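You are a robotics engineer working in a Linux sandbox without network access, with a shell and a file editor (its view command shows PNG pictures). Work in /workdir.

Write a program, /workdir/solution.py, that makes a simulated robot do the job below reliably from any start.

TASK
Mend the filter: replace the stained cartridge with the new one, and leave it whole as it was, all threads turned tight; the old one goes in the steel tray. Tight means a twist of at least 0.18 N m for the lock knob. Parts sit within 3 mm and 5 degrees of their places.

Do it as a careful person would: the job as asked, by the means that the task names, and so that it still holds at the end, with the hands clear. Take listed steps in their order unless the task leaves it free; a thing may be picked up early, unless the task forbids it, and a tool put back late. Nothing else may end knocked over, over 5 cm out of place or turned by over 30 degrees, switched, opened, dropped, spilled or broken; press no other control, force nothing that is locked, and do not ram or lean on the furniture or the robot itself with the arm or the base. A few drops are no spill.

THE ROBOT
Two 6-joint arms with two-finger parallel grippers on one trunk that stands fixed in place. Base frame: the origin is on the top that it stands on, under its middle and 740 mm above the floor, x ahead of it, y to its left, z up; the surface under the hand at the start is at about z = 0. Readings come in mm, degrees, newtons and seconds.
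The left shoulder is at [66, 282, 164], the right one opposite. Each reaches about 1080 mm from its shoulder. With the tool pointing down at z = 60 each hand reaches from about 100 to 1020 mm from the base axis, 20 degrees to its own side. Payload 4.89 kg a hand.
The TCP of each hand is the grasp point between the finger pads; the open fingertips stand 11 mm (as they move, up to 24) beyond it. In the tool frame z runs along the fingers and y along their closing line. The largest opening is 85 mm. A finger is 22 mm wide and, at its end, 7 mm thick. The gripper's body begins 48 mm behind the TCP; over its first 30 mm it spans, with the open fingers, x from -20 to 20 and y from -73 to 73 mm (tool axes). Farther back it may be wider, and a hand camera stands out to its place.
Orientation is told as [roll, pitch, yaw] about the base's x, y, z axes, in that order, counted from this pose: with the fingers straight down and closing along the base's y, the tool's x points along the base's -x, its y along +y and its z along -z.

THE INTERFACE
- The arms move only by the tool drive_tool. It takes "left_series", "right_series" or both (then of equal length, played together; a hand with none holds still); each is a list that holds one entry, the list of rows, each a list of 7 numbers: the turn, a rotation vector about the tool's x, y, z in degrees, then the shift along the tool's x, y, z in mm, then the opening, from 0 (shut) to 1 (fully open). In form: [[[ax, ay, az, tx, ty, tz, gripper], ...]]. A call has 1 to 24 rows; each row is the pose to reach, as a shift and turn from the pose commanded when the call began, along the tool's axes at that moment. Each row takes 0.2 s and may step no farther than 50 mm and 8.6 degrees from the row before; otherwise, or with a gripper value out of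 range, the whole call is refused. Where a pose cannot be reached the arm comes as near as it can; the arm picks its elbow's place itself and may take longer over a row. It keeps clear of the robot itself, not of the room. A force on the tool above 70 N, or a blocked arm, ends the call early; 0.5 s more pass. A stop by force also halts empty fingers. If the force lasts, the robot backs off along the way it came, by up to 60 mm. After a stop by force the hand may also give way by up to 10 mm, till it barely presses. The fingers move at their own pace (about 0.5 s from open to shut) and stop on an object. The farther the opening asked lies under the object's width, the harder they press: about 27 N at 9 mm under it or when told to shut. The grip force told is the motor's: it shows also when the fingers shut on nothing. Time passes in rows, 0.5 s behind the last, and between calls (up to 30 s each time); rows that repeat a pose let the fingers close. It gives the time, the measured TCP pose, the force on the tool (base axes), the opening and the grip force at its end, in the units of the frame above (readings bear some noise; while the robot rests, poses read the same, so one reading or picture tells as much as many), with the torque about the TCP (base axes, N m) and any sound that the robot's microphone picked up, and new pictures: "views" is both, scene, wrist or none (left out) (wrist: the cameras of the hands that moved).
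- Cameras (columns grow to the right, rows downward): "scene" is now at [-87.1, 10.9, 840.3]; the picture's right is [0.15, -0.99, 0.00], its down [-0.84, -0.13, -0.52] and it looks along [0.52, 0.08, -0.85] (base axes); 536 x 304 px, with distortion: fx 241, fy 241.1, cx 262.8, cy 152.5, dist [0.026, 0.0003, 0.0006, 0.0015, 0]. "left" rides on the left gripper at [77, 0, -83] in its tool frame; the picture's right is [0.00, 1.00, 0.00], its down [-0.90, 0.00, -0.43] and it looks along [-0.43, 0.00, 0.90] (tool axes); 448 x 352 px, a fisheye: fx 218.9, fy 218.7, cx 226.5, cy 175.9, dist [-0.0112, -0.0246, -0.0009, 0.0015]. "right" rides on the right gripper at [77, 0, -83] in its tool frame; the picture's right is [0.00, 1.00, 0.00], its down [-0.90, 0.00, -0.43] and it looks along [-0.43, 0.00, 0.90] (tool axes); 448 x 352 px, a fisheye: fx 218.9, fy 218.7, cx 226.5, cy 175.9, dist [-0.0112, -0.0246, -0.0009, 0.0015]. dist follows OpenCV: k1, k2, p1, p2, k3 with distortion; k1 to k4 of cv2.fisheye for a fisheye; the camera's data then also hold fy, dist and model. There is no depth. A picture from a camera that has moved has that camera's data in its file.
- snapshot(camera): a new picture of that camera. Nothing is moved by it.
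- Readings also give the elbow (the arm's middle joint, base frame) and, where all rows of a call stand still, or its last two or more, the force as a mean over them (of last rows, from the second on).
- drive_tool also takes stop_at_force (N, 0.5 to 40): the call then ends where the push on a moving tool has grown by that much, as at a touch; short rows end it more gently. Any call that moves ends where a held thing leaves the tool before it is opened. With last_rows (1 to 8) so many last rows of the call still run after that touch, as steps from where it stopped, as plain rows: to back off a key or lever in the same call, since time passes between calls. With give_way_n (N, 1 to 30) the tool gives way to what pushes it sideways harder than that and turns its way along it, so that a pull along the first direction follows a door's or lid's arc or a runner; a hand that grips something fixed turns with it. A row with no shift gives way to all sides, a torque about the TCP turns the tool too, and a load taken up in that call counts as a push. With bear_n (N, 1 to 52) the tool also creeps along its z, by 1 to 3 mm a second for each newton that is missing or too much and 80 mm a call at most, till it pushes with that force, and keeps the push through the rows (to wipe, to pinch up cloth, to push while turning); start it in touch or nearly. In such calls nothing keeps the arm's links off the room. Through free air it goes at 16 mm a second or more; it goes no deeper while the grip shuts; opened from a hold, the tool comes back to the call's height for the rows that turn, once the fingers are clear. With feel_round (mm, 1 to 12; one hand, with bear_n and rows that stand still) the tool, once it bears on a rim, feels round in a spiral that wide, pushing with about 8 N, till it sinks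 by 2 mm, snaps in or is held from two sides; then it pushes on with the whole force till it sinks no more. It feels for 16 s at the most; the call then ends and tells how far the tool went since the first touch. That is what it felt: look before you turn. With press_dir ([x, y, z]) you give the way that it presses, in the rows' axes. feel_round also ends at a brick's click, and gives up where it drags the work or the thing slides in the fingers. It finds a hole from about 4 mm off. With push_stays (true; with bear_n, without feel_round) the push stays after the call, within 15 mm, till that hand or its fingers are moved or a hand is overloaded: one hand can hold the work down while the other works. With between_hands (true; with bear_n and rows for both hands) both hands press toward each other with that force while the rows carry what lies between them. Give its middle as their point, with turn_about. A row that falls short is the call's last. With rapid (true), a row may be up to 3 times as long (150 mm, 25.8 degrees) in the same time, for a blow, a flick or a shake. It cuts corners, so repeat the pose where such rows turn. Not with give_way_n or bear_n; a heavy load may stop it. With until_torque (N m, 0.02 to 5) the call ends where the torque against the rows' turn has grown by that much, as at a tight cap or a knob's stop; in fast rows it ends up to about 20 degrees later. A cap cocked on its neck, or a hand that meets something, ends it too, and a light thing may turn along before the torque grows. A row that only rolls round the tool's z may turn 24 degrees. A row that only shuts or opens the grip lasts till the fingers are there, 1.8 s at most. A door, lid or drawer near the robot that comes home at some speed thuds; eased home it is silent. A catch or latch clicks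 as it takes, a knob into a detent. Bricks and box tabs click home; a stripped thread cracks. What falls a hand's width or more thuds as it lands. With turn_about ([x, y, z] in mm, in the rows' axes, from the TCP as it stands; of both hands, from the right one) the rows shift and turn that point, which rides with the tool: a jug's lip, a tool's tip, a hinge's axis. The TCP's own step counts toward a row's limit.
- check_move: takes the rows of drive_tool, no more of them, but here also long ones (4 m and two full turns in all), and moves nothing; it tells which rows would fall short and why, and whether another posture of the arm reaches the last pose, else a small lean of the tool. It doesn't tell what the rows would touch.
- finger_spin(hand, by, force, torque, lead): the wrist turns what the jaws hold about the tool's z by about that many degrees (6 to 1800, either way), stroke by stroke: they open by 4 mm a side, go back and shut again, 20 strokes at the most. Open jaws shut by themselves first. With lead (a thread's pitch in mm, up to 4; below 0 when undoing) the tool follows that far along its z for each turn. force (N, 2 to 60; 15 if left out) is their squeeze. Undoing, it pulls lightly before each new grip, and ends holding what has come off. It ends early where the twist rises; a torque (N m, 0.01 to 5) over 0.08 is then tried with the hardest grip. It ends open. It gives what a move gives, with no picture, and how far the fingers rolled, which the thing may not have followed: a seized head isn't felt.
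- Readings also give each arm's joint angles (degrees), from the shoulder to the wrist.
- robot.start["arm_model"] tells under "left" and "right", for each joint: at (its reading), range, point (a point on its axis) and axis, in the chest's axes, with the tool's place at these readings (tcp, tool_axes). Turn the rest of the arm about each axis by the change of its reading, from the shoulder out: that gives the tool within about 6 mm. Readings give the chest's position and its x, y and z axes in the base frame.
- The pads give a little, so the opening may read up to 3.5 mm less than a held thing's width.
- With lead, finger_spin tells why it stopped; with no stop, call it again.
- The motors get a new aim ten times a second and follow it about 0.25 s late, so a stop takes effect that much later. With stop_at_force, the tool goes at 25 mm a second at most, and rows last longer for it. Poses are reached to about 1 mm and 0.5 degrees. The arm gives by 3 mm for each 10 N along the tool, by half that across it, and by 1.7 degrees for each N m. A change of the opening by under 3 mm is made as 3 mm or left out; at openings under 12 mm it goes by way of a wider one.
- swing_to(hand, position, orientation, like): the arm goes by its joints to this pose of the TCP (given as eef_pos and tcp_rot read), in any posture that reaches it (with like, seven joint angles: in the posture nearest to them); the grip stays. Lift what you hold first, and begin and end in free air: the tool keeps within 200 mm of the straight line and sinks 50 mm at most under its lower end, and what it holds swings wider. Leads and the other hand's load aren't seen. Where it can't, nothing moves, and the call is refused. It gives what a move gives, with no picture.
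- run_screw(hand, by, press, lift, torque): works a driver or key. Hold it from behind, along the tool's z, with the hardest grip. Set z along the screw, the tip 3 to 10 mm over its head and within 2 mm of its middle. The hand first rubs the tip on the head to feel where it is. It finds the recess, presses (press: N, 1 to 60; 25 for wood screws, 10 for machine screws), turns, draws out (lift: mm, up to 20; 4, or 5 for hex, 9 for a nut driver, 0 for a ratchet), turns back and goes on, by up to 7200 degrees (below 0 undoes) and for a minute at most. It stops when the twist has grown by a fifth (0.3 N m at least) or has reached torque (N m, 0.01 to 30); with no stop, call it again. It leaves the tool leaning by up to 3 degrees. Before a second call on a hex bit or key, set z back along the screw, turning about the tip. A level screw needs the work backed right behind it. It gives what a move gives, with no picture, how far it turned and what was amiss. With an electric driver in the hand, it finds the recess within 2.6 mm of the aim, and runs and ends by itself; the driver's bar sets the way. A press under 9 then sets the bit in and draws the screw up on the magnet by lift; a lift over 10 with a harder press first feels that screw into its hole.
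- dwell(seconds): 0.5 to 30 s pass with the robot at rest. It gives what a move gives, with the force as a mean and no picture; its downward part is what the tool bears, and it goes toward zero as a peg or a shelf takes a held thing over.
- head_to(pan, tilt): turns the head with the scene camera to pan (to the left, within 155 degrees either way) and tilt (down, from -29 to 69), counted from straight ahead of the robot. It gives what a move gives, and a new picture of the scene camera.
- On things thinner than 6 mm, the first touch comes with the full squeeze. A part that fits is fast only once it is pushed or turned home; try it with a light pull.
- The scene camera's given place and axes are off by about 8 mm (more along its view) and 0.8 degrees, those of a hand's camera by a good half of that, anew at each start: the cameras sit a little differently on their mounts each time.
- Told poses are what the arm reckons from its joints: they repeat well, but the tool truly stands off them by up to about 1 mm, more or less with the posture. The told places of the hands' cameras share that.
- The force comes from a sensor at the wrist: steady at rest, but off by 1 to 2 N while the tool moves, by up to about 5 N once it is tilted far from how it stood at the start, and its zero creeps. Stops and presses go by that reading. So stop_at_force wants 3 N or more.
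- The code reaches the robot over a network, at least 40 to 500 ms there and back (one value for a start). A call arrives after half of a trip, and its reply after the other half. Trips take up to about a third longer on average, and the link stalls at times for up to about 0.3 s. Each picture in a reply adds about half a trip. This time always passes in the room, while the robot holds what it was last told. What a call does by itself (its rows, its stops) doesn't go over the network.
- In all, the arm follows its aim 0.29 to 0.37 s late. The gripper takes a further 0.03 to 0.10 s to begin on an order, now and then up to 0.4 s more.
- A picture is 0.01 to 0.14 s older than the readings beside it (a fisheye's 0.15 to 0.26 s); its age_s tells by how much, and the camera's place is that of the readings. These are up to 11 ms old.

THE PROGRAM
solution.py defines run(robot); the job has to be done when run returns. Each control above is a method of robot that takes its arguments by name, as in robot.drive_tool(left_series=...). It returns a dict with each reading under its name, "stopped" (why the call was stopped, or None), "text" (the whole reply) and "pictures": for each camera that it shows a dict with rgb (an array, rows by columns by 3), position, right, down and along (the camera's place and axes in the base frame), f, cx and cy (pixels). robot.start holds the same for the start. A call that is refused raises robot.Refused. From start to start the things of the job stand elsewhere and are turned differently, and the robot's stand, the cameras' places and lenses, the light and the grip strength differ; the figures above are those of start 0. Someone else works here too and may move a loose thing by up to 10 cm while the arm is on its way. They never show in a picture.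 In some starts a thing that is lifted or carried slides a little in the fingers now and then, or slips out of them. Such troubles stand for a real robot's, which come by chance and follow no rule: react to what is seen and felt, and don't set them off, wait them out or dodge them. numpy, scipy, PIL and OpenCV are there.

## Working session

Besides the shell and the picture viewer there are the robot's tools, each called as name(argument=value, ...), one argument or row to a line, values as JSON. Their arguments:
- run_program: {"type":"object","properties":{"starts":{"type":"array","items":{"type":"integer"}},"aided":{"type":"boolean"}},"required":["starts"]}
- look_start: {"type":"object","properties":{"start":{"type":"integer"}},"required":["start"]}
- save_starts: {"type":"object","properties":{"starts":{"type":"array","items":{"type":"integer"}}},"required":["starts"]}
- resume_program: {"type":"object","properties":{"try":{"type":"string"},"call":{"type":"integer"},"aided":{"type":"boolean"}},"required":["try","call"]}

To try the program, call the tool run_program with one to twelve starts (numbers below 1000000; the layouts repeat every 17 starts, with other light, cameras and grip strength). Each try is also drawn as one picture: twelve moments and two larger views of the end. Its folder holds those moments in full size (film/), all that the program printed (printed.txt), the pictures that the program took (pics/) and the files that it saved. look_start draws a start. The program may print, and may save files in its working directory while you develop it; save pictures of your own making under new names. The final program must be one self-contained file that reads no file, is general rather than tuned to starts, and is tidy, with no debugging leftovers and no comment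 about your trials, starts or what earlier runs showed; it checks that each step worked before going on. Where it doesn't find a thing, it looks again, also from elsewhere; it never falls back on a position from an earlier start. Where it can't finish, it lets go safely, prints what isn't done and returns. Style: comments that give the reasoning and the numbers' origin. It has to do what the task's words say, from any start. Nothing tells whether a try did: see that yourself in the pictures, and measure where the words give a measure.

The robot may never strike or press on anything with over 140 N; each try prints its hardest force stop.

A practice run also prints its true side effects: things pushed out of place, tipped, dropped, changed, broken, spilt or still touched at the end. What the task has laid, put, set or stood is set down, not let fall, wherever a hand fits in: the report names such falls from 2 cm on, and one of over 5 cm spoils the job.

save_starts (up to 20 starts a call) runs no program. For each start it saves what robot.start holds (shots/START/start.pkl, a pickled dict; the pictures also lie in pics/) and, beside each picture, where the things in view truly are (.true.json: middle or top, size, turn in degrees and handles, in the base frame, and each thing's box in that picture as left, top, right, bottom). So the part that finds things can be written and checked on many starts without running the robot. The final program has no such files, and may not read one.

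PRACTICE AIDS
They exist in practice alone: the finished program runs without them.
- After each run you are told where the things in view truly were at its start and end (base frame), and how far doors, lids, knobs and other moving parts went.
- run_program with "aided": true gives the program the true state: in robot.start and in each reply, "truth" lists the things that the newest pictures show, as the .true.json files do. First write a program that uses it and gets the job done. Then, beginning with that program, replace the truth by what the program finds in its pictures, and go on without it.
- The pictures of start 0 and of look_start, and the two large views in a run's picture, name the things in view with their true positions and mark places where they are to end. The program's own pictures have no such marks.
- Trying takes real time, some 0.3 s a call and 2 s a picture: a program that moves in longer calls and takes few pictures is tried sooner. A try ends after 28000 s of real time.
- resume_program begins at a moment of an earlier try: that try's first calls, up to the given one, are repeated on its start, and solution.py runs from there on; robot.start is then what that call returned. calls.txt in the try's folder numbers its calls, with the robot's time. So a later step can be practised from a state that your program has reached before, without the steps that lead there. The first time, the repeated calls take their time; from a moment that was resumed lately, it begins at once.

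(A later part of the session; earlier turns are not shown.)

run_program(
  starts=[0,2,4,9,10,11,12,14,15,16],
  aided=true,
)

```text
start 0: the program ran to its end; ended at 600 s after 306 calls; force stops 0; side effects: none; picture: runs/027_start0/film.png
truly, at the start (base frame, mm): new cartridge middle [388.0, -69.0, 38.0], turned 160.0 degrees; filter housing middle [355.0, 70.0, 87.0], turned -90.0 degrees; lock knob middle [355.0, 70.0, 159.0], turned -90.0 degrees; stained cartridge middle [355.0, 70.0, 70.0], turned -90.0 degrees; filter scrap top [415.0, 242.0, 4.0], turned -86.0 degrees; leaflet middle [600.0, 51.0, 133.0], turned -89.0 degrees; steel tray middle [415.0, 242.0, 14.0], turned -86.0 degrees; enamel dish middle [415.0, -305.0, 25.0], turned -90.0 degrees
truly, at the end (base frame, mm): new cartridge middle [354.0, 70.0, 70.0], turned 144.0 degrees; filter housing middle [355.0, 70.0, 87.0], turned -90.0 degrees; lock knob middle [355.0, 70.0, 159.0], turned -128.0 degrees; stained cartridge middle [418.0, 241.0, 42.0], turned -90.0 degrees; filter scrap top [415.0, 242.0, 4.0], turned -86.0 degrees; leaflet middle [600.0, 51.0, 133.0], turned -89.0 degrees; steel tray middle [415.0, 242.0, 14.0], turned -86.0 degrees; leaflet middle [614.0, -520.0, 133.0], turned -90.0 degrees; enamel dish middle [415.0, -305.0, 25.0], turned -90.0 degrees; press frame middle [395.0, -520.0, 62.0], turned -90.0 degrees; cucumber piece middle [306.0, -305.0, 21.0], turned -90.0 degrees; cucumber piece middle [244.0, -305.0, 21.0], turned -90.0 degrees
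Done: the filter is whole and tight, with the new cartridge in it and the old one in the tray.

start 2: the program ran to its end; ended at 681 s after 296 calls; force stops 0; side effects: filter new is still touched; picture: runs/027_start2/film.png
truly, at the start (base frame, mm): new cartridge middle [379.0, -68.0, 38.0], turned -26.0 degrees; filter housing middle [355.0, 70.0, 87.0], turned -90.0 degrees; lock knob middle [355.0, 70.0, 159.0], turned -90.0 degrees; stained cartridge middle [355.0, 70.0, 70.0], turned -90.0 degrees; filter scrap top [409.0, 236.0, 4.0], turned -94.0 degrees; leaflet middle [596.0, 151.0, 133.0], turned -89.0 degrees; steel tray middle [409.0, 236.0, 14.0], turned -94.0 degrees; enamel dish middle [415.0, -305.0, 25.0], turned -90.0 degrees
truly, at the end (base frame, mm): new cartridge middle [364.0, 409.0, 262.0], turned 93.0 degrees; filter housing middle [205.0, 155.0, 63.0], turned -94.0 degrees; sealing collar middle [284.0, -140.0, 9.0], turned -99.0 degrees; lock knob middle [249.0, -40.0, 9.0], turned -105.0 degrees; stained cartridge middle [405.0, 238.0, 42.0], turned -94.0 degrees; filter scrap top [409.0, 236.0, 4.0], turned -94.0 degrees; cup peg middle [385.0, 600.0, 48.0], turned 90.0 degrees; cup peg middle [320.0, 600.0, 48.0], turned 90.0 degrees; steel tray middle [409.0, 236.0, 14.0], turned -94.0 degrees; leaflet middle [614.0, -520.0, 133.0], turned -90.0 degrees; cup divider middle [200.0, 585.0, 47.0], turned -90.0 degrees; cup peg middle [385.0, 675.0, 48.0], turned 90.0 degrees; cup peg middle [320.0, 675.0, 48.0], turned 90.0 degrees; chopstick cup middle [230.0, 670.0, 40.0], turned -90.0 degrees; leaflet middle [596.0, 151.0, 133.0], turned -89.0 degrees; enamel dish middle [415.0, -305.0, 25.0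], turned -90.0 degrees
  DROP new cartr l/hold_over_rod/travel 2
Trying again: the new cartridge slipped out of the fingers.
  found new cartr [ 505. -170.   27.] [-0.6  0.8  0. ] TRUE [506.0, -170.0, 27.0] tilt 90
Stopped: there is no room to put the new cartridge down. Not done: put in the new cartridge; press on the sealing collar; put on the housing; screw the lock knob tight.
The hand isn't clear: there is no room to put the new cartridge down.

start 4: the program ran to its end; ended at 624 s after 305 calls; force stops 0; side effects: none; picture: runs/027_start4/film.png
truly, at the start (base frame, mm): new cartridge middle [383.0, -87.0, 38.0], turned 68.0 degrees; filter housing middle [355.0, 70.0, 87.0], turned -90.0 degrees; lock knob middle [355.0, 70.0, 159.0], turned -90.0 degrees; stained cartridge middle [355.0, 70.0, 70.0], turned -90.0 degrees; filter scrap top [283.0, 219.0, 4.0], turned -94.0 degrees; cup peg middle [385.0, 600.0, 48.0], turned 90.0 degrees; cup peg middle [320.0, 600.0, 48.0], turned 90.0 degrees; leaflet middle [606.0, 92.0, 133.0], turned -88.0 degrees
truly, at the end (base frame, mm): new cartridge middle [355.0, 70.0, 70.0], turned 53.0 degrees; filter housing middle [355.0, 70.0, 87.0], turned -90.0 degrees; lock knob middle [355.0, 70.0, 159.0], turned -148.0 degrees; stained cartridge middle [282.0, 223.0, 42.0], turned -90.0 degrees; filter scrap top [283.0, 219.0, 4.0], turned -94.0 degrees; steel tray middle [283.0, 219.0, 14.0], turned -94.0 degrees; leaflet middle [606.0, 92.0, 133.0], turned -88.0 degrees; leaflet middle [614.0, -520.0, 133.0], turned -90.0 degrees; press frame middle [395.0, -520.0, 62.0], turned -90.0 degrees; enamel dish middle [415.0, -305.0, 25.0], turned -90.0 degrees; cucumber piece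 middle [306.0, -305.0, 21.0], turned -90.0 degrees; cucumber piece middle [244.0, -305.0, 21.0], turned -90.0 degrees; yoke bar middle [260.0, -520.0, 8.0], turned -90.0 degrees
Done: the filter is whole and tight, with the new cartridge in it and the old one in the tray.

start 9: the program ran to its end; ended at 567 s after 280 calls; force stops 0; side effects: none; picture: runs/027_start9/film.png
truly, at the start (base frame, mm): new cartridge middle [440.0, -77.0, 38.0], turned -98.0 degrees; filter housing middle [355.0, 70.0, 87.0], turned -90.0 degrees; lock knob middle [355.0, 70.0, 159.0], turned -90.0 degrees; stained cartridge middle [355.0, 70.0, 70.0], turned -90.0 degrees; filter scrap top [213.0, 180.0, 4.0], turned -116.0 degrees; leaflet middle [591.0, 184.0, 133.0], turned -87.0 degrees; enamel dish middle [415.0, -305.0, 25.0], turned -90.0 degrees; cucumber piece middle [306.0, -305.0, 21.0], turned -90.0 degrees
truly, at the end (base frame, mm): new cartridge middle [355.0, 70.0, 70.0], turned 172.0 degrees; filter housing middle [347.0, 228.0, 39.0], turned 171.0 degrees; sealing collar middle [355.0, 70.0, 116.0], turned -91.0 degrees; lock knob middle [263.0, -50.0, 9.0], turned -106.0 degrees; stained cartridge middle [209.0, 181.0, 42.0], turned -90.0 degrees; filter scrap top [213.0, 180.0, 4.0], turned -116.0 degrees; leaflet middle [591.0, 184.0, 133.0], turned -87.0 degrees; steel tray middle [213.0, 180.0, 14.0], turned -116.0 degrees; leaflet middle [614.0, -520.0, 133.0], turned -90.0 degrees; enamel dish middle [415.0, -305.0, 25.0], turned -90.0 degrees; press frame middle [395.0, -520.0, 62.0], turned -90.0 degrees; cucumber piece middle [306.0, -305.0, 21.0], turned -90.0 degrees
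Trying again: the housing slipped out of the fingers.
  found housing [171. 512.  39.] [ 0.1 -1.   0. ] TRUE [347.0, 228.0, 39.0] tilt 90
Stopped: no way to grip the fallen housing is clear. Not done: put on the housing; screw the lock knob tight.

start 10: the program ran to its end; ended at 837 s after 363 calls; force stops 0; side effects: none; picture: runs/027_start10/film.png
truly, at the start (base frame, mm): new cartridge middle [240.0, 7.0, 38.0], turned 75.0 degrees; filter housing middle [355.0, 70.0, 87.0], turned -90.0 degrees; lock knob middle [355.0, 70.0, 159.0], turned -90.0 degrees; stained cartridge middle [355.0, 70.0, 70.0], turned -90.0 degrees; filter scrap top [283.0, 245.0, 4.0], turned -73.0 degrees; leaflet middle [568.0, 3.0, 133.0], turned -84.0 degrees
truly, at the end (base frame, mm): new cartridge middle [355.0, 70.0, 70.0], turned 58.0 degrees; filter housing middle [354.0, 70.0, 87.0], turned -100.0 degrees; lock knob middle [355.0, 70.0, 159.0], turned -142.0 degrees; stained cartridge middle [280.0, 244.0, 42.0], turned -90.0 degrees; filter scrap top [283.0, 245.0, 4.0], turned -73.0 degrees; leaflet middle [568.0, 3.0, 133.0], turned -84.0 degrees; steel tray middle [283.0, 245.0, 14.0], turned -73.0 degrees; leaflet middle [614.0, -520.0, 133.0], turned -90.0 degrees; enamel dish middle [415.0, -305.0, 25.0], turned -90.0 degrees; press frame middle [395.0, -520.0, 62.0], turned -90.0 degrees; cucumber piece middle [306.0, -305.0, 21.0], turned -90.0 degrees; cucumber piece middle [244.0, -305.0, 21.0], turned -90.0 degrees
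Trying again: the housing slipped out of the fingers.
  found housing [ 206. -146.   63.] None TRUE [206.0, -145.0, 63.0] tilt 0
  DROP new cartr l/hold_over_rod/travel 2
Trying again: the new cartridge slipped out of the fingers.
  found new cartr [221. -18.  38.] None TRUE [220.0, -17.0, 38.0] tilt 0
Done: the filter is whole and tight, with the new cartridge in it and the old one in the tray.

start 11: the program ran to its end; ended at 770 s after 340 calls; force stops 0; side effects: none; picture: runs/027_start11/film.png
truly, at the start (base frame, mm): new cartridge middle [260.0, -134.0, 38.0], turned 174.0 degrees; filter housing middle [355.0, 70.0, 87.0], turned -90.0 degrees; lock knob middle [355.0, 70.0, 159.0], turned -90.0 degrees; stained cartridge middle [355.0, 70.0, 70.0], turned -90.0 degrees; filter scrap top [348.0, 296.0, 4.0], turned -106.0 degrees; steel tray middle [348.0, 296.0, 14.0], turned -106.0 degrees; cup peg middle [385.0, 600.0, 48.0], turned 90.0 degrees; leaflet middle [604.0, 29.0, 133.0], turned -95.0 degrees; cup peg middle [320.0, 600.0, 48.0], turned 90.0 degrees
truly, at the end (base frame, mm): new cartridge middle [355.0, 70.0, 70.0], turned 167.0 degrees; filter housing middle [355.0, 70.0, 87.0], turned -90.0 degrees; lock knob middle [355.0, 70.0, 159.0], turned -162.0 degrees; stained cartridge middle [344.0, 298.0, 42.0], turned -90.0 degrees; filter scrap top [348.0, 296.0, 4.0], turned -106.0 degrees; leaflet middle [604.0, 29.0, 133.0], turned -95.0 degrees; steel tray middle [348.0, 296.0, 14.0], turned -106.0 degrees; press frame middle [395.0, -520.0, 62.0], turned -90.0 degrees; leaflet middle [614.0, -520.0, 133.0], turned -90.0 degrees; enamel dish middle [415.0, -305.0, 25.0], turned -90.0 degrees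; cucumber piece middle [306.0, -305.0, 21.0], turned -90.0 degrees; cucumber piece middle [244.0, -305.0, 21.0], turned -90.0 degrees; yoke bar middle [260.0, -520.0, 8.0], turned -90.0 degrees; bamboo board middle [275.0, -305.0, 5.0], turned -90.0 degrees
  DROP new cartr l/hold_over_rod/travel 3
Trying again: the new cartridge slipped out of the fingers.
  found new cartr [272. -75.  38.] None TRUE [272.0, -74.0, 38.0] tilt 0
Done: the filter is whole and tight, with the new cartridge in it and the old one in the tray.

start 12: the program ran to its end; ended at 470 s after 208 calls; force stops 0; side effects: filter new on the floor; picture: runs/027_start12/film.png
truly, at the start (base frame, mm): new cartridge middle [279.0, -79.0, 38.0], turned 43.0 degrees; filter housing middle [355.0, 70.0, 87.0], turned -90.0 degrees; lock knob middle [355.0, 70.0, 159.0], turned -90.0 degrees; stained cartridge middle [355.0, 70.0, 70.0], turned -90.0 degrees; filter scrap top [263.0, 280.0, 4.0], turned -75.0 degrees; leaflet middle [572.0, 24.0, 133.0], turned -99.0 degrees
truly, at the end (base frame, mm): new cartridge middle [-498.0, -705.0, -713.0], turned 69.0 degrees; filter housing middle [435.0, 339.0, 63.0], turned -90.0 degrees; sealing collar middle [409.0, 204.0, 9.0], turned -90.0 degrees; lock knob middle [224.0, 119.0, 9.0], turned -109.0 degrees; stained cartridge middle [264.0, 280.0, 42.0], turned -90.0 degrees; filter scrap top [263.0, 280.0, 4.0], turned -75.0 degrees; leaflet middle [614.0, -520.0, 133.0], turned -90.0 degrees; enamel dish middle [415.0, -305.0, 25.0], turned -90.0 degrees; cucumber piece middle [306.0, -305.0, 21.0], turned -90.0 degrees; cucumber piece middle [244.0, -315.0, 21.0], turned -88.0 degrees; press frame middle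 [395.0, -520.0, 62.0], turned -90.0 degrees; bamboo board middle [275.0, -305.0, 5.0], turned -90.0 degrees; leaflet middle [572.0, 24.0, 133.0], turned -99.0 degrees
  DROP new cartr l/hold_over_rod/travel 6
Trying again: the new cartridge slipped out of the fingers.
Stopped: the new cartridge is nowhere in sight. Not done: put in the new cartridge; press on the sealing collar; put on the housing; screw the lock knob tight.

start 14: the program ran to its end; ended at 642 s after 310 calls; force stops 0; side effects: none; picture: runs/027_start14/film.png
truly, at the start (base frame, mm): new cartridge middle [325.0, -196.0, 38.0], turned -90.0 degrees; filter housing middle [355.0, 70.0, 87.0], turned -90.0 degrees; lock knob middle [355.0, 70.0, 159.0], turned -90.0 degrees; stained cartridge middle [355.0, 70.0, 70.0], turned -90.0 degrees; filter scrap top [217.0, 167.0, 4.0], turned -94.0 degrees; leaflet middle [571.0, 19.0, 133.0], turned -91.0 degrees; enamel dish middle [415.0, -305.0, 25.0], turned -90.0 degrees
truly, at the end (base frame, mm): new cartridge middle [356.0, 70.0, 70.0], turned -15.0 degrees; filter housing middle [355.0, 70.0, 87.0], turned -90.0 degrees; lock knob middle [355.0, 70.0, 159.0], turned -136.0 degrees; stained cartridge middle [223.0, 163.0, 42.0], turned -90.0 degrees; filter scrap top [217.0, 167.0, 4.0], turned -94.0 degrees; leaflet middle [571.0, 19.0, 133.0], turned -91.0 degrees; steel tray middle [217.0, 167.0, 14.0], turned -94.0 degrees; leaflet middle [614.0, -520.0, 133.0], turned -90.0 degrees; enamel dish middle [415.0, -305.0, 25.0], turned -90.0 degrees; press frame middle [395.0, -520.0, 62.0], turned -90.0 degrees; cucumber piece middle [306.0, -305.0, 21.0], turned -90.0 degrees; cucumber piece middle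 [244.0, -305.0, 21.0], turned -90.0 degrees
Done: the filter is whole and tight, with the new cartridge in it and the old one in the tray.

start 15: the program ran to its end; ended at 883 s after 372 calls; force stops 0; side effects: none; picture: runs/027_start15/film.png
truly, at the start (base frame, mm): new cartridge middle [351.0, -66.0, 38.0], turned -72.0 degrees; filter housing middle [355.0, 70.0, 87.0], turned -90.0 degrees; lock knob middle [355.0, 70.0, 159.0], turned -90.0 degrees; stained cartridge middle [355.0, 70.0, 70.0], turned -90.0 degrees; filter scrap top [318.0, 220.0, 4.0], turned -80.0 degrees; leaflet middle [566.0, 171.0, 133.0], turned -88.0 degrees; enamel dish middle [415.0, -305.0, 25.0], turned -90.0 degrees; cup peg middle [385.0, 600.0, 48.0], turned 90.0 degrees; cucumber piece middle [306.0, -305.0, 21.0], turned -90.0 degrees
truly, at the end (base frame, mm): new cartridge middle [355.0, 70.0, 70.0], turned -154.0 degrees; filter housing middle [355.0, 70.0, 87.0], turned -90.0 degrees; lock knob middle [406.0, -236.0, 16.0], turned -171.0 degrees; stained cartridge middle [315.0, 220.0, 42.0], turned -90.0 degrees; filter scrap top [318.0, 220.0, 4.0], turned -80.0 degrees; steel tray middle [318.0, 220.0, 14.0], turned -80.0 degrees; leaflet middle [566.0, 171.0, 133.0], turned -88.0 degrees; cucumber piece middle [306.0, -306.0, 21.0], turned -90.0 degrees; press frame middle [395.0, -520.0, 62.0], turned -90.0 degrees; enamel dish middle [419.0, -319.0, 25.0], turned -85.0 degrees; cucumber piece middle [244.0, -305.0, 21.0], turned -90.0 degrees; leaflet middle [614.0, -520.0, 133.0], turned -90.0 degrees; yoke bar middle [260.0, -520.0, 8.0], turned -90.0 degrees; bamboo board middle [275.0, -305.0, 5.0], turned -90.0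 degrees
  DROP new cartr l/hold_over_rod/travel 2
Trying again: the new cartridge slipped out of the fingers.
  found new cartr [ 307. -222.   27.] [-1.   0.3  0. ] TRUE [307.0, -224.0, 27.0] tilt 90
  found new cartr [231.  93.  27.] [0.5 0.8 0. ] TRUE [231.0, 92.0, 27.0] tilt 90
  found new cartr [333. 392.  38.] None TRUE [333.0, 392.0, 38.0] tilt 0
  DROP lock knob l/hold_over_rod/travel 1
Trying again: the lock knob slipped out of the fingers.
  found lock knob [284. 180.  16.] [ 0.2 -1.   0. ] TRUE [406.0, -236.0, 16.0] tilt 90
Stopped: no way to grip the fallen lock knob is clear. Not done: screw the lock knob tight.

start 16: the program ran to its end; ended at 583 s after 310 calls; force stops 0; side effects: none; picture: runs/027_start16/film.png
truly, at the start (base frame, mm): new cartridge middle [363.0, -61.0, 38.0], turned -48.0 degrees; filter housing middle [355.0, 70.0, 87.0], turned -90.0 degrees; lock knob middle [355.0, 70.0, 159.0], turned -90.0 degrees; stained cartridge middle [355.0, 70.0, 70.0], turned -90.0 degrees; filter scrap top [223.0, 186.0, 4.0], turned -87.0 degrees; leaflet middle [598.0, 94.0, 133.0], turned -87.0 degrees; enamel dish middle [415.0, -305.0, 25.0], turned -90.0 degrees
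truly, at the end (base frame, mm): new cartridge middle [356.0, 70.0, 70.0], turned -47.0 degrees; filter housing middle [355.0, 70.0, 87.0], turned -90.0 degrees; lock knob middle [355.0, 70.0, 159.0], turned -129.0 degrees; stained cartridge middle [219.0, 187.0, 42.0], turned -90.0 degrees; filter scrap top [223.0, 186.0, 4.0], turned -87.0 degrees; leaflet middle [598.0, 94.0, 133.0], turned -87.0 degrees; steel tray middle [223.0, 186.0, 14.0], turned -87.0 degrees; leaflet middle [614.0, -520.0, 133.0], turned -90.0 degrees; enamel dish middle [415.0, -305.0, 25.0], turned -90.0 degrees; press frame middle [395.0, -520.0, 62.0], turned -90.0 degrees; cucumber piece middle [306.0, -305.0, 21.0], turned -90.0 degrees; cucumber piece middle [244.0, -305.0, 21.0], turned -90.0 degrees
Done: the filter is whole and tight, with the new cartridge in it and the old one in the tray.
```

```bash
cd /workdir && grep -n "PRINT" runs/027_start9/log.txt; awk '/slipped/{f=1} f' runs/027_start9/log.txt | cut -c1-260 | head -70; grep -B14 "PRINT Trying" runs/027_start9/log.txt | cut -c1-260
```

```text
394:PRINT Trying again: the housing slipped out of the fingers.
421:PRINT   found housing [171. 512.  39.] [ 0.1 -1.   0. ] TRUE [347.0, 228.0, 39.0] tilt 90
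424:PRINT Stopped: no way to grip the fallen housing is clear. Not done: put on the housing; screw the lock knob tight.
PRINT Trying again: the housing slipped out of the fingers.
 262 recover/let_go/open t=527.4 p=[358.1, 305.1, 286.6] r=[-0.2, 0.1, 3.1] F=[-0.4, -0.7, -0.6] M=0.01 w=22.1   
 263 recover/let_go t=528.4 p=[358.1, 305.2, 286.6] r=[-0.2, 0.1, 3.1] F=[-0.4, -0.6, -0.5] M=0.01 w=22.1   
 264 recover/feel_for/travel t=530.3 p=[355.1, 69.6, 240.2] r=[0.1, 0.1, 3.1] F=[-0.2, -0.1, -0.4] M=0.01 w=16.0   
 265 recover/feel_for/touch/lower t=533.6 p=[355.5, 69.9, 178.9] r=[-0.2, 0.1, 3.1] F=[-0.3, -0.2, -0.1] M=0.02 w=16.0   
 266 recover/feel_for/touch/lower t=536.2 p=[355.2, 69.7, 166.7] r=[-0.2, 0.1, 3.1] F=[-0.4, -0.4, 0.2] M=0.02 w=16.0   
 267 recover/feel_for t=537.4 p=[355.2, 71.0, 240.6] r=[-0.3, 0.0, 3.1] F=[-0.4, -0.5, -0.3] M=0.0 w=16.0   
   ## feel_for [housing] nan None
 268 recover/stand_up/_search/search/look_from/travel t=538.8 p=[355.1, 71.1, 366.0] r=[-0.3, 0.0, 3.1] F=[-0.4, -0.5, -0.2] M=0.01 w=16.0   
 269 recover/stand_up/_search/search/look_from/travel t=540.7 p=[357.4, 305.2, 364.7] r=[-0.5, 0.1, 0.0] F=[-0.2, -0.6, -0.2] M=0.01 w=84.8   
 270 recover/stand_up/_search/search/look_from/look/picture t=541.7 p=[357.5, 305.2, 364.7] r=[-0.3, 0.1, 0.0] F=[-0.4, -0.7, 0.0] M=0.02 w=84.8   
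   PIC 39_ecover-stand_up-_search-search new:[355, 70, 70] filter:[347, 228, 39]/tilt90 sealing:[355, 70, 116] lock:[263, -50, 9] stained:[209, 181, 42] steel:[213, 180, 14]
   # find_upright [housing [284.55 297.72] 260] -> [[0.60 [525.55 369.22]] [0.32 [384.55 150.22]]]
 271 recover/stand_up/_search/search/close_views/choose/can_reach every row is in reach
 272 recover/stand_up/_search/search/close_views/travel t=545.7 p=[384.3, 149.8, 240.2] r=[0.2, 0.2, 93.3] F=[-0.4, -0.4, -0.1] M=0.02 w=84.8   
 273 recover/stand_up/_search/search/close_views/lower t=549.2 p=[384.6, 149.6, 171.2] r=[0.2, 0.4, 93.2] F=[-0.6, -0.5, 0.3] M=0.01 w=84.8   
 274 recover/stand_up/_search/search/close_views/look/picture t=550.2 p=[384.6, 149.7, 171.3] r=[0.2, 0.4, 93.2] F=[-0.5, -0.5, 0.3] M=0.01 w=84.8   
   PIC 40__up-_search-search-close_views new:[355, 70, 70] filter:[347, 228, 39]/tilt90 sealing:[355, 70, 116] lock:[263, -50, 9] stained:[209, 181, 42] steel:[213, 180, 14]
 275 recover/stand_up/_search/search/close_views/choose/can_reach left hand would fall short: row 12, 13 (row 12: joint 6 at its end (1 is at the shoulder); short by 3.0 mm and
 276 recover/stand_up/_search/search/close_views/choose/can_reach left hand would fall short: row 13, 14, 15 (row 13: joint 6 at its end (1 is at the shoulder); short by 2.0 mm
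   # find_upright [housing [384.55 150.22] 20 0] -> []
   # fit_hole [housing [384.55 150.22] 126] -> None
   # find_lying [[] housing <349>] -> [0.71 [169.95 511.82  39.  ] [ 0.18 -0.98  0.  ]]
   # find_upright [housing [169.95 511.82] 20 0] -> []
   # fit_hole [housing [169.95 511.82] 126] -> None
   # find_lying [[] housing <25>] -> [0.71 [171.17 512.31  39.  ] [ 0.15 -0.99  0.  ]]
   ## search [housing [358.1 305.  286.6]] TRUE [347.0, 228.0, 39.0] tilt 90 [[171.17 512.31  39.  ] [ 0.15 -0.99  0.  ]]
PRINT   found housing [171. 512.  39.] [ 0.1 -1.   0. ] TRUE [347.0, 228.0, 39.0] tilt 90
 277 recover/stand_up/move_out/choose/can_reach left hand would fall short: row 8, 9, 10, 11, 12, 13, 14, 15, 16 (row 8: the arm would meet the robot's body; 
 278 recover/stand_up/move_out/choose/can_reach left hand would fall short: row 8, 9, 10, 11, 12, 13, 14, 15, 16 (row 8: the arm would meet the robot's body; 
PRINT Stopped: no way to grip the fallen housing is clear. Not done: put on the housing; screw the lock knob tight.
 279 let_go/open t=565.7 p=[384.6, 149.7, 171.3] r=[0.2, 0.4, 93.2] F=[-0.4, -0.6, 0.2] M=0.01 w=84.8   
 280 let_go t=566.9 p=[384.6, 149.9, 239.9] r=[0.1, 0.4, 93.2] F=[-0.5, -0.3, -0.4] M=-0.01 w=84.8   
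 254 install/pick/close_in/approach/come_to/travel t=513.0 p=[359.0, 304.6, 240.4] r=[-0.2, -0.1, 3.1] F=[-0.4, -0.5, -0.3] M=0.02 w=64.4   
 255 install/pick/close_in/approach/come_to/lower t=516.7 p=[359.3, 304.6, 168.8] r=[-0.2, -0.1, 3.1] F=[-0.5, -0.2, 0.0] M=0.02 w=64.4   
 256 install/pick/close_in/approach/look/picture t=517.7 p=[359.2, 304.6, 168.8] r=[-0.2, -0.2, 3.1] F=[-0.4, -0.2, 0.1] M=0.02 w=64.4   
   PIC 37_install-pick-close_in-approach new:[355, 70, 70] filter:[359, 305, 63] sealing:[355, 70, 116] lock:[263, -50, 9] stained:[209, 181, 42] steel:[213, 180, 14]
   # find_upright [housing [358.8  305.11] 12 0.00] -> [[0.59 [355.8  305.11]]]
   # fit_hole [housing [358.8  305.11] 126.00] -> [358.32 304.7 ]
 257 install/pick/close_in t=518.9 p=[359.2, 304.6, 168.8] r=[-0.2, -0.1, 3.1] F=[-0.5, -0.4, 0.1] M=0.02 w=64.4   
 258 install/pick/close_in t=521.1 p=[358.7, 304.5, 133.1] r=[-0.2, -0.1, 3.1] F=[-0.1, -0.6, -0.2] M=0.02 w=64.4   
 259 install/pick/close_in/grip t=522.7 p=[358.6, 304.6, 133.4] r=[-0.2, -0.2, 3.1] F=[-0.5, -0.6, -0.4] M=0.01 w=40.0   
 260 install/pick/close_in/look/picture t=523.6 p=[358.6, 304.5, 133.4] r=[-0.2, -0.2, 3.1] F=[-0.5, -0.3, -0.3] M=0.01 w=40.0   HELD housing [0.4, -0.5, -70.4] tilt 0
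   PIC 38_install-pick-close_in new:[355, 70, 70] filter:[359, 304, 63] sealing:[355, 70, 116] lock:[263, -50, 9] stained:[209, 181, 42] steel:[213, 180, 14]
   # fit_hole [housing [358.6 304.5 133.4] 126.00] -> [358.29 304.56]
   ## close_in [housing Pose([358.8  305.11 132.97],3,0,64)] 0.27 True
 261 install/pick/lift t=526.2 p=[358.1, 305.0, 286.6] r=[-0.2, 0.0, 3.1] F=[-0.4, -0.6, -0.2] M=0.01 w=0.0 stopped in row 9 (left hand): the held thing left the tool; the commanded pose is now the measured one ['heard: thud'] HELD housing [-12.1, -79.0, -246.
PRINT Trying again: the housing slipped out of the fingers.
```

```bash
cd /workdir && awk '/DROP lock/{f=1} f' runs/027_start15/log.txt | cut -c1-240 | head -60; echo ------; awk '/DROP/{f=1} f' runs/027_start2/log.txt | cut -c1-240 | tail -40; cat dev/pm.py
```

```text
DROP lock knob install/hold_over_rod/travel 1 4
 359 install/hold_over_rod/travel t=856.3 p=[301.4, 20.3, 207.8] r=[0.1, 0.0, 0.0] F=[-0.3, -0.3, -0.5] M=0.01 w=0.0 dropped  HELD lock [104.6, -256.3, -191.8] tilt 90
PRINT Trying again: the lock knob slipped out of the fingers.
 360 recover/let_go/open t=857.7 p=[301.4, 20.3, 207.8] r=[0.1, 0.0, 0.0] F=[-0.3, -0.2, -0.5] M=0.02 w=22.0   
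 361 recover/let_go t=859.0 p=[301.6, 20.6, 239.7] r=[0.0, 0.0, 0.0] F=[-1.0, -0.6, 0.4] M=0.01 w=22.0   
 362 recover/feel_for/travel t=860.4 p=[354.5, 70.1, 239.7] r=[0.0, 0.1, 0.0] F=[-0.7, -0.8, -0.4] M=0.01 w=16.0   
 363 recover/feel_for/touch/lower t=863.3 p=[355.3, 70.1, 196.3] r=[0.1, 0.0, 0.0] F=[-0.6, -0.3, 0.5] M=0.02 w=16.0   
 364 recover/feel_for/touch/lower t=866.2 p=[354.8, 70.2, 184.0] r=[0.1, 0.0, 0.0] F=[-0.8, -0.5, 1.1] M=0.02 w=16.0   
 365 recover/feel_for t=867.6 p=[354.7, 70.3, 239.8] r=[0.0, 0.0, 0.0] F=[-0.4, 0.1, -0.1] M=0.01 w=16.0   
   ## feel_for [lock knob] nan None
 366 recover/stand_up/_search/search/look_from/travel t=868.9 p=[354.7, 70.4, 258.4] r=[0.0, 0.0, 0.0] F=[-0.4, -0.2, 0.8] M=0.01 w=16.0   
 367 recover/stand_up/_search/search/look_from/travel t=870.3 p=[301.6, 20.7, 257.8] r=[0.3, -0.1, 0.0] F=[-0.4, -0.3, 0.3] M=0.01 w=85.2   
 368 recover/stand_up/_search/search/look_from/look/picture t=871.5 p=[301.7, 20.7, 257.9] r=[0.1, 0.0, 0.0] F=[-0.4, -0.2, 0.4] M=0.01 w=85.2   
   PIC 53_ecover-stand_up-_search-search new:[355, 70, 70] filter:[355, 70, 87] lock:[406, -236, 16]/tilt90 stained:[315, 220, 42] steel:[318, 220, 14]
   # find_upright [lock knob [223.36  23.14] 260] -> [[0.33 [294.86 232.64]] [0.32 [381.86 204.14]] [0.31 [377.36 229.64]] [0.29 [384.86 183.14]]]
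   # find_lying [[] lock knob <240>] -> [0.56 [284.12 180.15  16.5 ] [ 0.14 -0.99  0.  ]]
   # find_upright [lock knob [284.12 180.15] 20 4] -> []
   # fit_hole [lock knob [284.12 180.15] 22] -> None
   # find_lying [[] lock knob <25>] -> [0.56 [284.03 180.22  16.5 ] [ 0.16 -0.99  0.  ]]
   ## search [lock knob [301.4  20.3 207.8]] TRUE [406.0, -236.0, 16.0] tilt 90 [[284.03 180.22  16.5 ] [ 0.16 -0.99  0.  ]]
PRINT   found lock knob [284. 180.  16.] [ 0.2 -1.   0. ] TRUE [406.0, -236.0, 16.0] tilt 90
PRINT Stopped: no way to grip the fallen lock knob is clear. Not done: screw the lock knob tight.
 369 let_go/open t=880.9 p=[301.7, 20.7, 257.9] r=[0.1, 0.0, 0.0] F=[-0.5, 0.0, 0.4] M=0.01 w=85.2   
 370 let_go t=882.3 p=[301.7, 20.7, 257.9] r=[0.1, 0.0, 0.0] F=[-0.4, 0.0, 0.3] M=0.01 w=85.2   
------
   # plan [new cartridge [ 379.34 -140.44    0.  ] 0.00] -> Pose([ 379.34 -140.44   87.  ],3,0,76)
 262 let_go/park/set_down/put/travel t=587.3 p=[379.7, -140.1, 269.1] r=[0.2, 0.1, 3.2] F=[-0.6, -0.4, -0.3] M=0.01 w=52.4   HELD new [-0.7, 1.1, -7.1] tilt 90
 263 let_go/park/set_down/put/lower t=595.0 p=[379.2, -140.4, 99.0] r=[0.1, 0.1, 3.3] F=[-0.3, -0.5, 0.4] M=0.0 w=52.4   HELD new [-0.2, 0.4, -7.0] tilt 90
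 264 let_go/park/set_down/put t=596.0 p=[379.2, -140.5, 99.2] r=[0.1, 0.1, 3.3] F=[-0.2, -0.7, 0.3] M=0.01 w=52.4   HELD new [-0.2, 0.5, -6.2] tilt 90
 265 let_go/park/set_down/put/touch/lower t=597.2 p=[379.5, -140.8, 91.4] r=[0.1, 0.1, 3.3] F=[-0.3, -0.6, 0.1] M=0.0 w=52.4   HELD new [-0.5, 0.8, -6.4] tilt 90
 266 let_go/park/set_down/put/touch/lower t=600.3 p=[379.3, -140.2, 74.9] r=[0.1, 0.1, 3.3] F=[-0.5, -0.9, -0.2] M=0.01 w=52.4   HELD new [-0.3, 0.2, -6.9] tilt 90
 267 let_go/park/set_down/put t=601.6 p=[379.0, -140.4, 109.1] r=[0.1, 0.1, 3.3] F=[-0.1, -0.6, -0.9] M=-0.01 w=52.4   HELD new [0.0, 1.4, -7.1] tilt 90
 268 let_go/park/set_down/put t=604.2 p=[379.3, -140.4, 269.3] r=[0.2, 0.1, 3.3] F=[-0.4, -0.6, -0.8] M=0.02 w=52.4   HELD new [-0.3, 0.4, -7.3] tilt 90
 269 let_go/park/set_down/plan/choose/can_reach every row is in reach
   # plan [new cartridge [404.34 404.56   0.  ] 0.00] -> Pose([404.34 404.56  87.  ],3,0,76)
 270 let_go/park/set_down/put/travel t=611.5 p=[401.1, 326.7, 269.2] r=[0.1, 0.1, 3.2] F=[-0.1, -1.4, -0.5] M=-0.01 w=52.4   HELD new [-0.1, 0.3, -7.2] tilt 90
 271 let_go/park/set_down/put/travel t=613.2 p=[404.4, 404.8, 269.7] r=[0.1, 0.1, 3.3] F=[-0.6, -1.1, -0.2] M=-0.01 w=52.4   HELD new [-0.4, 0.2, -7.7] tilt 90
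 272 let_go/park/set_down/put/lower t=621.0 p=[404.3, 405.0, 98.9] r=[0.1, 0.1, 3.3] F=[0.1, -0.6, -0.1] M=0.03 w=52.4   HELD new [-0.3, 0.0, -6.9] tilt 90
 273 let_go/park/set_down/put t=622.1 p=[404.3, 405.0, 99.0] r=[0.1, 0.1, 3.3] F=[0.0, -0.7, -0.2] M=0.03 w=52.4   HELD new [-0.3, 0.0, -7.0] tilt 90
 274 let_go/park/set_down/put/touch/lower t=623.3 p=[404.4, 404.0, 91.1] r=[0.1, 0.1, 3.3] F=[-0.2, -0.8, -0.4] M=0.01 w=52.4   HELD new [-0.4, 0.0, -7.1] tilt 90
 275 let_go/park/set_down/put/touch/lower t=626.4 p=[404.3, 404.1, 75.0] r=[0.1, 0.1, 3.3] F=[0.0, -0.6, -0.1] M=0.02 w=52.4   HELD new [-0.3, -0.1, -7.0] tilt 90
 276 let_go/park/set_down/put t=627.6 p=[404.1, 404.1, 108.9] r=[0.1, 0.1, 3.3] F=[-0.3, -0.7, -0.6] M=0.01 w=52.4   HELD new [-0.1, -0.1, -6.9] tilt 90
 277 let_go/park/set_down/put t=630.3 p=[404.3, 404.1, 269.5] r=[0.1, 0.1, 3.3] F=[-0.1, -0.8, -1.1] M=0.0 w=52.4   HELD new [-0.3, -0.1, -7.5] tilt 90
 278 let_go/park/set_down/plan/choose/can_reach every row is in reach
   # plan [new cartridge [324.34 -70.44   0.  ] 0.00] -> Pose([324.34 -70.44  87.  ],3,0,76)
 279 let_go/park/set_down/put/travel t=637.4 p=[327.7, -52.0, 268.8] r=[0.2, 0.1, 3.3] F=[0.0, -0.3, -1.0] M=0.01 w=52.4   HELD new [0.3, 1.0, -6.8] tilt 90
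 280 let_go/park/set_down/put/travel t=638.5 p=[324.5, -70.6, 269.5] r=[0.2, 0.1, 3.3] F=[-0.3, -0.5, -0.4] M=0.01 w=52.4   HELD new [-0.5, 0.6, -7.5] tilt 90
 281 let_go/park/set_down/put/lower t=646.1 p=[324.9, -70.2, 99.1] r=[0.1, 0.1, 3.3] F=[0.2, -0.7, -0.2] M=0.01 w=52.4   HELD new [0.1, 1.2, -7.1] tilt 90
 282 let_go/park/set_down/put t=647.2 p=[324.9, -70.2, 99.0] r=[0.1, 0.1, 3.3] F=[0.3, -0.7, -0.3] M=0.0 w=52.4   HELD new [0.1, 1.2, -7.0] tilt 90
 283 let_go/park/set_down/put/touch/lower t=648.4 p=[324.5, -70.0, 91.3] r=[0.1, 0.1, 3.3] F=[-0.1, -0.6, 0.0] M=0.02 w=52.4   HELD new [0.5, 1.0, -7.3] tilt 90
 284 let_go/park/set_down/put/touch/lower t=651.6 p=[324.9, -70.3, 75.0] r=[0.1, 0.1, 3.3] F=[-0.3, -0.4, -0.2] M=0.02 w=52.4   HELD new [0.1, 0.3, -7.0] tilt 90
 285 let_go/park/set_down/put t=652.8 p=[323.5, -70.3, 108.8] r=[0.2, 0.1, 3.3] F=[-0.1, -0.5, -1.1] M=0.0 w=52.4   HELD new [0.5, 0.3, -6.8] tilt 90
 286 let_go/park/set_down/put t=655.5 p=[323.9, -69.9, 268.7] r=[0.2, 0.1, 3.3] F=[0.0, -0.4, -1.0] M=0.01 w=52.4   HELD new [0.1, 0.9, -6.7] tilt 90
   # plan [new cartridge [429.34 -25.44   0.  ] 0.00] -> None
 287 let_go/park/set_down/plan/choose/can_reach every row is in reach
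   # plan [new cartridge [364.34 409.56   0.  ] 0.00] -> Pose([364.34 409.56  87.  ],3,0,76)
 288 let_go/park/set_down/put/travel t=662.9 p=[362.3, 390.5, 269.1] r=[0.1, 0.1, 3.3] F=[-0.3, -0.7, -0.7] M=0.0 w=52.4   HELD new [-0.3, 0.5, -7.1] tilt 90
 289 let_go/park/set_down/put/travel t=664.0 p=[364.8, 409.4, 269.6] r=[0.1, 0.1, 3.3] F=[-0.6, -0.9, -0.5] M=0.01 w=52.4   HELD new [-0.8, -0.4, -7.6] tilt 90
 290 let_go/park/set_down/put/lower t=671.6 p=[363.7, 409.0, 99.4] r=[0.1, 0.1, 3.3] F=[-0.4, -0.6, 0.0] M=0.01 w=52.4   HELD new [-0.7, 0.0, -7.4] tilt 90
 291 let_go/park/set_down/put t=672.7 p=[364.2, 409.1, 99.1] r=[0.1, 0.1, 3.3] F=[-0.2, -0.5, 0.0] M=0.01 w=52.4   HELD new [-0.2, -0.1, -7.1] tilt 90
 292 let_go/park/set_down/put/touch/lower t=673.9 p=[364.5, 409.5, 91.0] r=[0.1, 0.1, 3.3] F=[-0.4, -0.9, 0.4] M=-0.01 w=52.4   HELD new [-0.5, -0.5, -7.0] tilt 90
 293 let_go/park/set_down/put/touch/lower t=677.0 p=[364.8, 409.6, 74.8] r=[0.1, 0.1, 3.3] F=[-0.5, -0.2, -0.3] M=0.02 w=52.4   HELD new [-0.8, 0.4, -6.8] tilt 90
 294 let_go/park/set_down/put t=678.2 p=[364.3, 409.5, 109.5] r=[0.1, 0.1, 3.3] F=[-0.1, -0.3, -0.9] M=-0.01 w=52.4   HELD new [-0.3, -0.5, -7.5] tilt 90
 295 let_go/park/set_down/put t=680.8 p=[364.1, 409.4, 269.3] r=[0.1, 0.2, 3.3] F=[-0.6, -0.3, -1.0] M=-0.01 w=52.4   HELD new [-0.1, -0.4, -7.3] tilt 90
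PRINT The hand isn't clear: there is no room to put the new cartridge down.
import sys,pickle,glob,numpy as np,cv2
from PIL import Image, ImageDraw
# pm.py out scale cols crop(u0,v0,u1,v1|-) pkls...
out,sc,cols,crop=sys.argv[1],float(sys.argv[2]),int(sys.argv[3]),sys.argv[4]; ims=[]
for f in sys.argv[5:]:
    d=pickle.load(open(f,'rb')); im=Image.fromarray(d['pic']['rgb']).rotate(180)
    if crop!='-': im=im.crop(eval(crop))
    im=im.resize((int(im.width*sc),int(im.height*sc)),Image.LANCZOS)
    ImageDraw.Draw(im).text((3,3),f.replace('runs/','')[-34:],fill=(255,255,0)); ims.append(im)
w=max(i.width for i in ims);h=max(i.height for i in ims)
W=Image.new('RGB',(w*min(cols,len(ims)),h*((len(ims)+cols-1)//cols)))
for k,i in enumerate(ims): W.paste(i,(w*(k%cols),h*(k//cols)))
W.save(out)
```

```bash
cd /workdir && python dev/pm.py /tmp/a.png 1.4 2 - runs/027_start9/39_*.pkl runs/027_start9/40_*.pkl runs/027_start15/53_*.pkl runs/027_start2/*search.pkl; awk '/DROP/{f=1} f' runs/027_start2/log.txt | cut -c1-220 | head -75 | grep -v "can_reach left"
```

```text
DROP new cartridge install/hold_over_rod/travel 2 5
 176 install/hold_over_rod/travel t=363.3 p=[362.1, 29.7, 268.9] r=[0.0, 0.0, 3.1] F=[0.3, -0.5, 0.3] M=0.0 w=0.0 dropped  HELD new [143.9, -199.7, -241.9] tilt 90
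PRINT Trying again: the new cartridge slipped out of the fingers.
 177 recover/let_go/open t=364.5 p=[362.1, 29.7, 268.8] r=[0.0, 0.0, 3.1] F=[0.1, -0.3, 0.3] M=-0.01 w=22.1   
 178 recover/let_go t=365.6 p=[362.1, 29.7, 268.8] r=[0.0, 0.0, 3.1] F=[0.0, -0.6, 0.3] M=-0.01 w=22.1   
 179 recover/feel_for/travel t=366.8 p=[355.0, 70.0, 240.4] r=[-0.1, 0.0, 3.0] F=[-0.2, -0.7, 0.5] M=0.01 w=16.1   
 180 recover/feel_for/touch/lower t=371.9 p=[355.1, 69.5, 135.0] r=[0.0, 0.0, 3.1] F=[-0.2, -0.3, 0.8] M=0.0 w=16.1   
 181 recover/feel_for/touch/lower t=374.5 p=[355.4, 69.1, 123.8] r=[0.0, 0.0, 3.1] F=[-0.4, -0.3, 0.6] M=0.03 w=16.1   
 182 recover/feel_for t=375.9 p=[355.0, 69.4, 240.4] r=[-0.1, -0.1, 3.1] F=[-0.7, -0.9, 0.1] M=0.02 w=16.1   
   ## feel_for [new cartridge] nan None
 183 recover/stand_up/_search/search/look_from/travel t=377.2 p=[354.9, 69.6, 315.3] r=[-0.1, -0.1, 3.1] F=[-0.2, -0.5, 0.0] M=-0.01 w=16.1   
 184 recover/stand_up/_search/search/look_from/travel t=378.8 p=[362.1, 29.9, 314.5] r=[0.1, 0.0, 0.1] F=[-0.5, 0.0, 0.7] M=0.0 w=85.2   
 185 recover/stand_up/_search/search/look_from/look/picture t=379.9 p=[362.1, 29.9, 314.4] r=[0.1, 0.0, 0.1] F=[-0.5, 0.0, 0.3] M=0.01 w=85.2   
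   PIC 26_ecover-stand_up-_search-search new:[506, -170, 27]/tilt90 filter:[205, 155, 63] sealing:[284, -140, 9] lock:[249, -40, 9] stained:[405, 238, 42] steel:[409, 236, 14]
   # find_upright [new cartridge [285.59  33.13] 260] -> [[0.25 [ 456.09 -118.87]]]
 186 recover/stand_up/_search/search/close_views/choose/can_reach every row is in reach
 187 recover/stand_up/_search/search/close_views/travel t=382.5 p=[456.3, -118.8, 239.5] r=[0.1, 0.2, 2.8] F=[0.1, -0.1, 0.4] M=0.01 w=85.2   
 188 recover/stand_up/_search/search/close_views/lower t=388.1 p=[456.3, -118.9, 120.1] r=[-0.1, 0.1, 2.8] F=[-0.2, -0.5, 0.6] M=0.01 w=85.2   
 189 recover/stand_up/_search/search/close_views/look/picture t=389.2 p=[456.3, -118.9, 120.2] r=[-0.1, 0.1, 2.8] F=[-0.3, 0.0, 1.0] M=0.01 w=85.2   
   PIC 27__up-_search-search-close_views new:[506, -170, 27]/tilt90 filter:[205, 155, 63] sealing:[284, -140, 9] lock:[249, -40, 9] stained:[405, 238, 42] steel:[409, 236, 14]
 190 recover/stand_up/_search/search/close_views/choose/can_reach every row is in reach
 191 recover/stand_up/_search/search/close_views/travel t=391.2 p=[456.0, -118.6, 240.5] r=[-0.1, 0.1, 2.8] F=[0.0, -0.5, -0.2] M=-0.01 w=85.2   
 192 recover/stand_up/_search/search/close_views/travel t=394.4 p=[456.0, -118.8, 239.8] r=[0.0, 0.1, 93.2] F=[-0.2, 0.0, 0.0] M=-0.01 w=85.2   
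 193 recover/stand_up/_search/search/close_views/lower t=400.1 p=[456.1, -119.0, 119.9] r=[0.0, 0.1, 93.1] F=[0.2, -0.3, 1.0] M=0.02 w=85.2   
 194 recover/stand_up/_search/search/close_views/look/picture t=401.2 p=[456.1, -119.1, 120.1] r=[0.0, 0.1, 93.1] F=[0.2, -0.3, 0.9] M=0.02 w=85.2   
   PIC 28__up-_search-search-close_views new:[506, -170, 27]/tilt90 filter:[205, 155, 63] sealing:[284, -140, 9] lock:[249, -40, 9] stained:[405, 238, 42] steel:[409, 236, 14]
 195 recover/stand_up/_search/search/close_views/choose/can_reach every row is in reach
 196 recover/stand_up/_search/search/close_views/travel t=403.2 p=[455.9, -119.0, 240.2] r=[0.0, 0.1, 93.1] F=[0.1, -0.6, 0.0] M=0.01 w=85.2   
 197 recover/stand_up/_search/search/close_views/travel t=408.6 p=[456.3, -118.9, 239.3] r=[-0.2, 0.1, -87.0] F=[-0.2, -0.2, 0.5] M=-0.03 w=85.2   
 198 recover/stand_up/_search/search/close_views/lower t=414.3 p=[456.3, -118.9, 120.0] r=[-0.2, 0.1, -86.8] F=[0.1, -0.3, 1.0] M=0.0 w=85.2   
 199 recover/stand_up/_search/search/close_views/look/picture t=415.4 p=[456.3, -118.7, 119.9] r=[-0.2, 0.1, -86.8] F=[0.0, -0.2, 0.9] M=0.0 w=85.2   
   PIC 29__up-_search-search-close_views new:[506, -170, 27]/tilt90 filter:[205, 155, 63] sealing:[284, -140, 9] lock:[249, -40, 9] stained:[405, 238, 42] steel:[409, 236, 14]
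   # find_upright [new cartridge [ 456.09 -118.87] 20 0] -> []
   # fit_hole [new cartridge [ 456.09 -118.87] 75] -> None
   # find_upright [new cartridge [ 456.09 -118.87] 20 0] -> []
   # fit_hole [new cartridge [ 456.09 -118.87] 75] -> None
   # find_upright [new cartridge [ 456.09 -118.87] 20 0] -> []
   # fit_hole [new cartridge [ 456.09 -118.87] 75] -> None
   # find_lying [[] new cartridge <276>] -> [0.91 [ 503.71 -173.14   27.  ] [-0.61  0.79  0.  ]]
 200 recover/stand_up/_search/search/close_views/choose/can_reach every row is in reach
 201 recover/stand_up/_search/search/close_views/travel t=424.3 p=[455.8, -118.5, 240.3] r=[-0.2, 0.1, -86.8] F=[0.3, -0.4, 0.2] M=-0.03 w=85.2   
 202 recover/stand_up/_search/search/close_views/travel t=427.5 p=[504.1, -173.6, 239.5] r=[0.1, 0.3, 3.1] F=[-0.2, -0.3, 0.4] M=0.01 w=85.2   
 203 recover/stand_up/_search/search/close_views/lower t=433.2 p=[504.0, -173.4, 120.4] r=[0.0, 0.2, 3.0] F=[0.0, -0.6, 0.8] M=0.0 w=85.2   
 204 recover/stand_up/_search/search/close_views/look/picture t=434.3 p=[504.0, -173.4, 120.5] r=[0.0, 0.2, 3.0] F=[-0.1, -0.5, 0.6] M=0.0 w=85.2   
   PIC 30__up-_search-search-close_views new:[506, -170, 27]/tilt90 filter:[205, 155, 63] sealing:[284, -140, 9] lock:[249, -40, 9] stained:[405, 238, 42] steel:[409, 236, 14]
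 205 recover/stand_up/_search/search/close_views/choose/can_reach every row is in reach
 206 recover/stand_up/_search/search/close_views/travel t=436.2 p=[504.0, -172.9, 240.6] r=[0.0, 0.2, 3.0] F=[-0.3, -0.2, -0.2] M=-0.02 w=85.2   
 207 recover/stand_up/_search/search/close_views/travel t=439.5 p=[504.0, -173.0, 239.9] r=[0.1, 0.2, 93.0] F=[0.1, -0.3, 0.3] M=-0.02 w=85.2   
 208 recover/stand_up/_search/search/close_views/lower t=445.2 p=[503.8, -173.1, 119.9] r=[0.1, 0.2, 92.8] F=[0.4, 0.0, 0.9] M=0.02 w=85.2   
 209 recover/stand_up/_search/search/close_views/look/picture t=446.2 p=[503.7, -173.1, 120.2] r=[0.1, 0.2, 92.8] F=[0.2, -0.1, 0.7] M=0.01 w=85.2   
   PIC 31__up-_search-search-close_views new:[506, -170, 27]/tilt90 filter:[205, 155, 63] sealing:[284, -140, 9] lock:[249, -40, 9] stained:[405, 238, 42] steel:[409, 236, 14]
   # find_upright [new cartridge [ 503.71 -173.14] 20 0] -> []
   # fit_hole [new cartridge [ 503.71 -173.14] 75] -> None
   # find_upright [new cartridge [ 503.71 -173.14] 20 0] -> []
   # fit_hole [new cartridge [ 503.71 -173.14] 75] -> None
   # find_lying [[] new cartridge <25>] -> [0.86 [ 505.21 -170.43   27.  ] [-0.61  0.79  0.  ]]
   ## search [new cartridge [362.1  29.7 268.9]] TRUE [506.0, -170.0, 27.0] tilt 90 [[ 505.21 -170.43   27.  ] [-0.61  0.79  0.  ]]
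PRINT   found new cartr [ 505. -170.   27.] [-0.6  0.8  0. ] TRUE [506.0, -170.0, 27.0] tilt 90
 213 recover/stand_up/move_out/choose/can_reach every row is in reach
 214 recover/stand_up/move_out/grip_fallen/come_to/travel t=453.3 p=[503.8, -173.0, 240.5] r=[0.1, 0.2, 92.8] F=[0.1, -0.4, -0.1] M=0.0 w=85.2   
 215 recover/stand_up/move_out/grip_fallen/come_to/travel t=457.2 p=[505.2, -170.8, 239.7] r=[0.0, 0.2, -22.0] F=[0.0, -0.5, 0.3] M=0.01 w=85.2   
 216 recover/stand_up/move_out/grip_fallen/come_to/lower t=464.9 p=[505.5, -170.4, 67.3] r=[0.0, 0.2, -21.9] F=[0.2, -0.4, 0.3] M=0.0 w=85.2   
 217 recover/stand_up/move_out/grip_fallen t=467.3 p=[505.2, -170.4, 31.8] r=[0.0, 0.3, -21.9] F=[0.0, -0.4, 0.7] M=0.01 w=85.2   
 218 recover/stand_up/move_out/grip_fallen/grip t=469.4 p=[505.4, -170.4, 33.1] r=[0.0, 0.2, -21.9] F=[-0.3, -0.1, 3.2] M=0.01 w=52.4   
 219 recover/stand_up/move_out/grip_fallen/lift t=472.6 p=[504.7, -170.0, 268.8] r=[0.0, 0.2, -21.9] F=[-0.3, -0.6, -0.4] M=-0.01 w=52.4   HELD new [0.3, 1.0, -6.8] tilt 90
PRINT Stopped: there is no room to put the new cartridge down. Not done: put in the new cartridge; press on the sealing collar; put on the housing; screw the lock knob tight.
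 220 let_go t=481.8 p=[504.8, -170.1, 268.8] r=[0.0, 0.2, -21.9] F=[-0.1, -0.7, -0.2] M=-0.01 w=52.4   HELD new [0.2, 1.1, -6.8] tilt 90
 221 let_go/park/set_down/plan/choose/can_reach every row is in reach
   # plan [new cartridge [ 399.34 -105.44    0.  ] 0.00] -> Pose([ 399.34 -105.44   87.  ],18,0,76)
 222 let_go/park/set_down/put/travel t=485.5 p=[399.4, -105.8, 269.4] r=[0.0, -0.1, 17.7] F=[0.2, -0.9, -0.8] M=0.01 w=52.4   HELD new [-0.4, 0.8, -6.4] tilt 90
 223 let_go/park/set_down/put/lower t=493.2 p=[399.2, -105.7, 99.3] r=[0.0, -0.1, 18.2] F=[-0.1, -0.3, 0.2] M=0.02 w=52.4   HELD new [-0.2, 0.7, -7.3] tilt 90
 224 let_go/park/set_down/put t=494.3 p=[399.2, -105.7, 99.5] r=[0.0, -0.1, 18.2] F=[0.1, -0.7, 0.0] M=0.01 w=52.4   HELD new [-0.2, 0.7, -6.5] tilt 90
```

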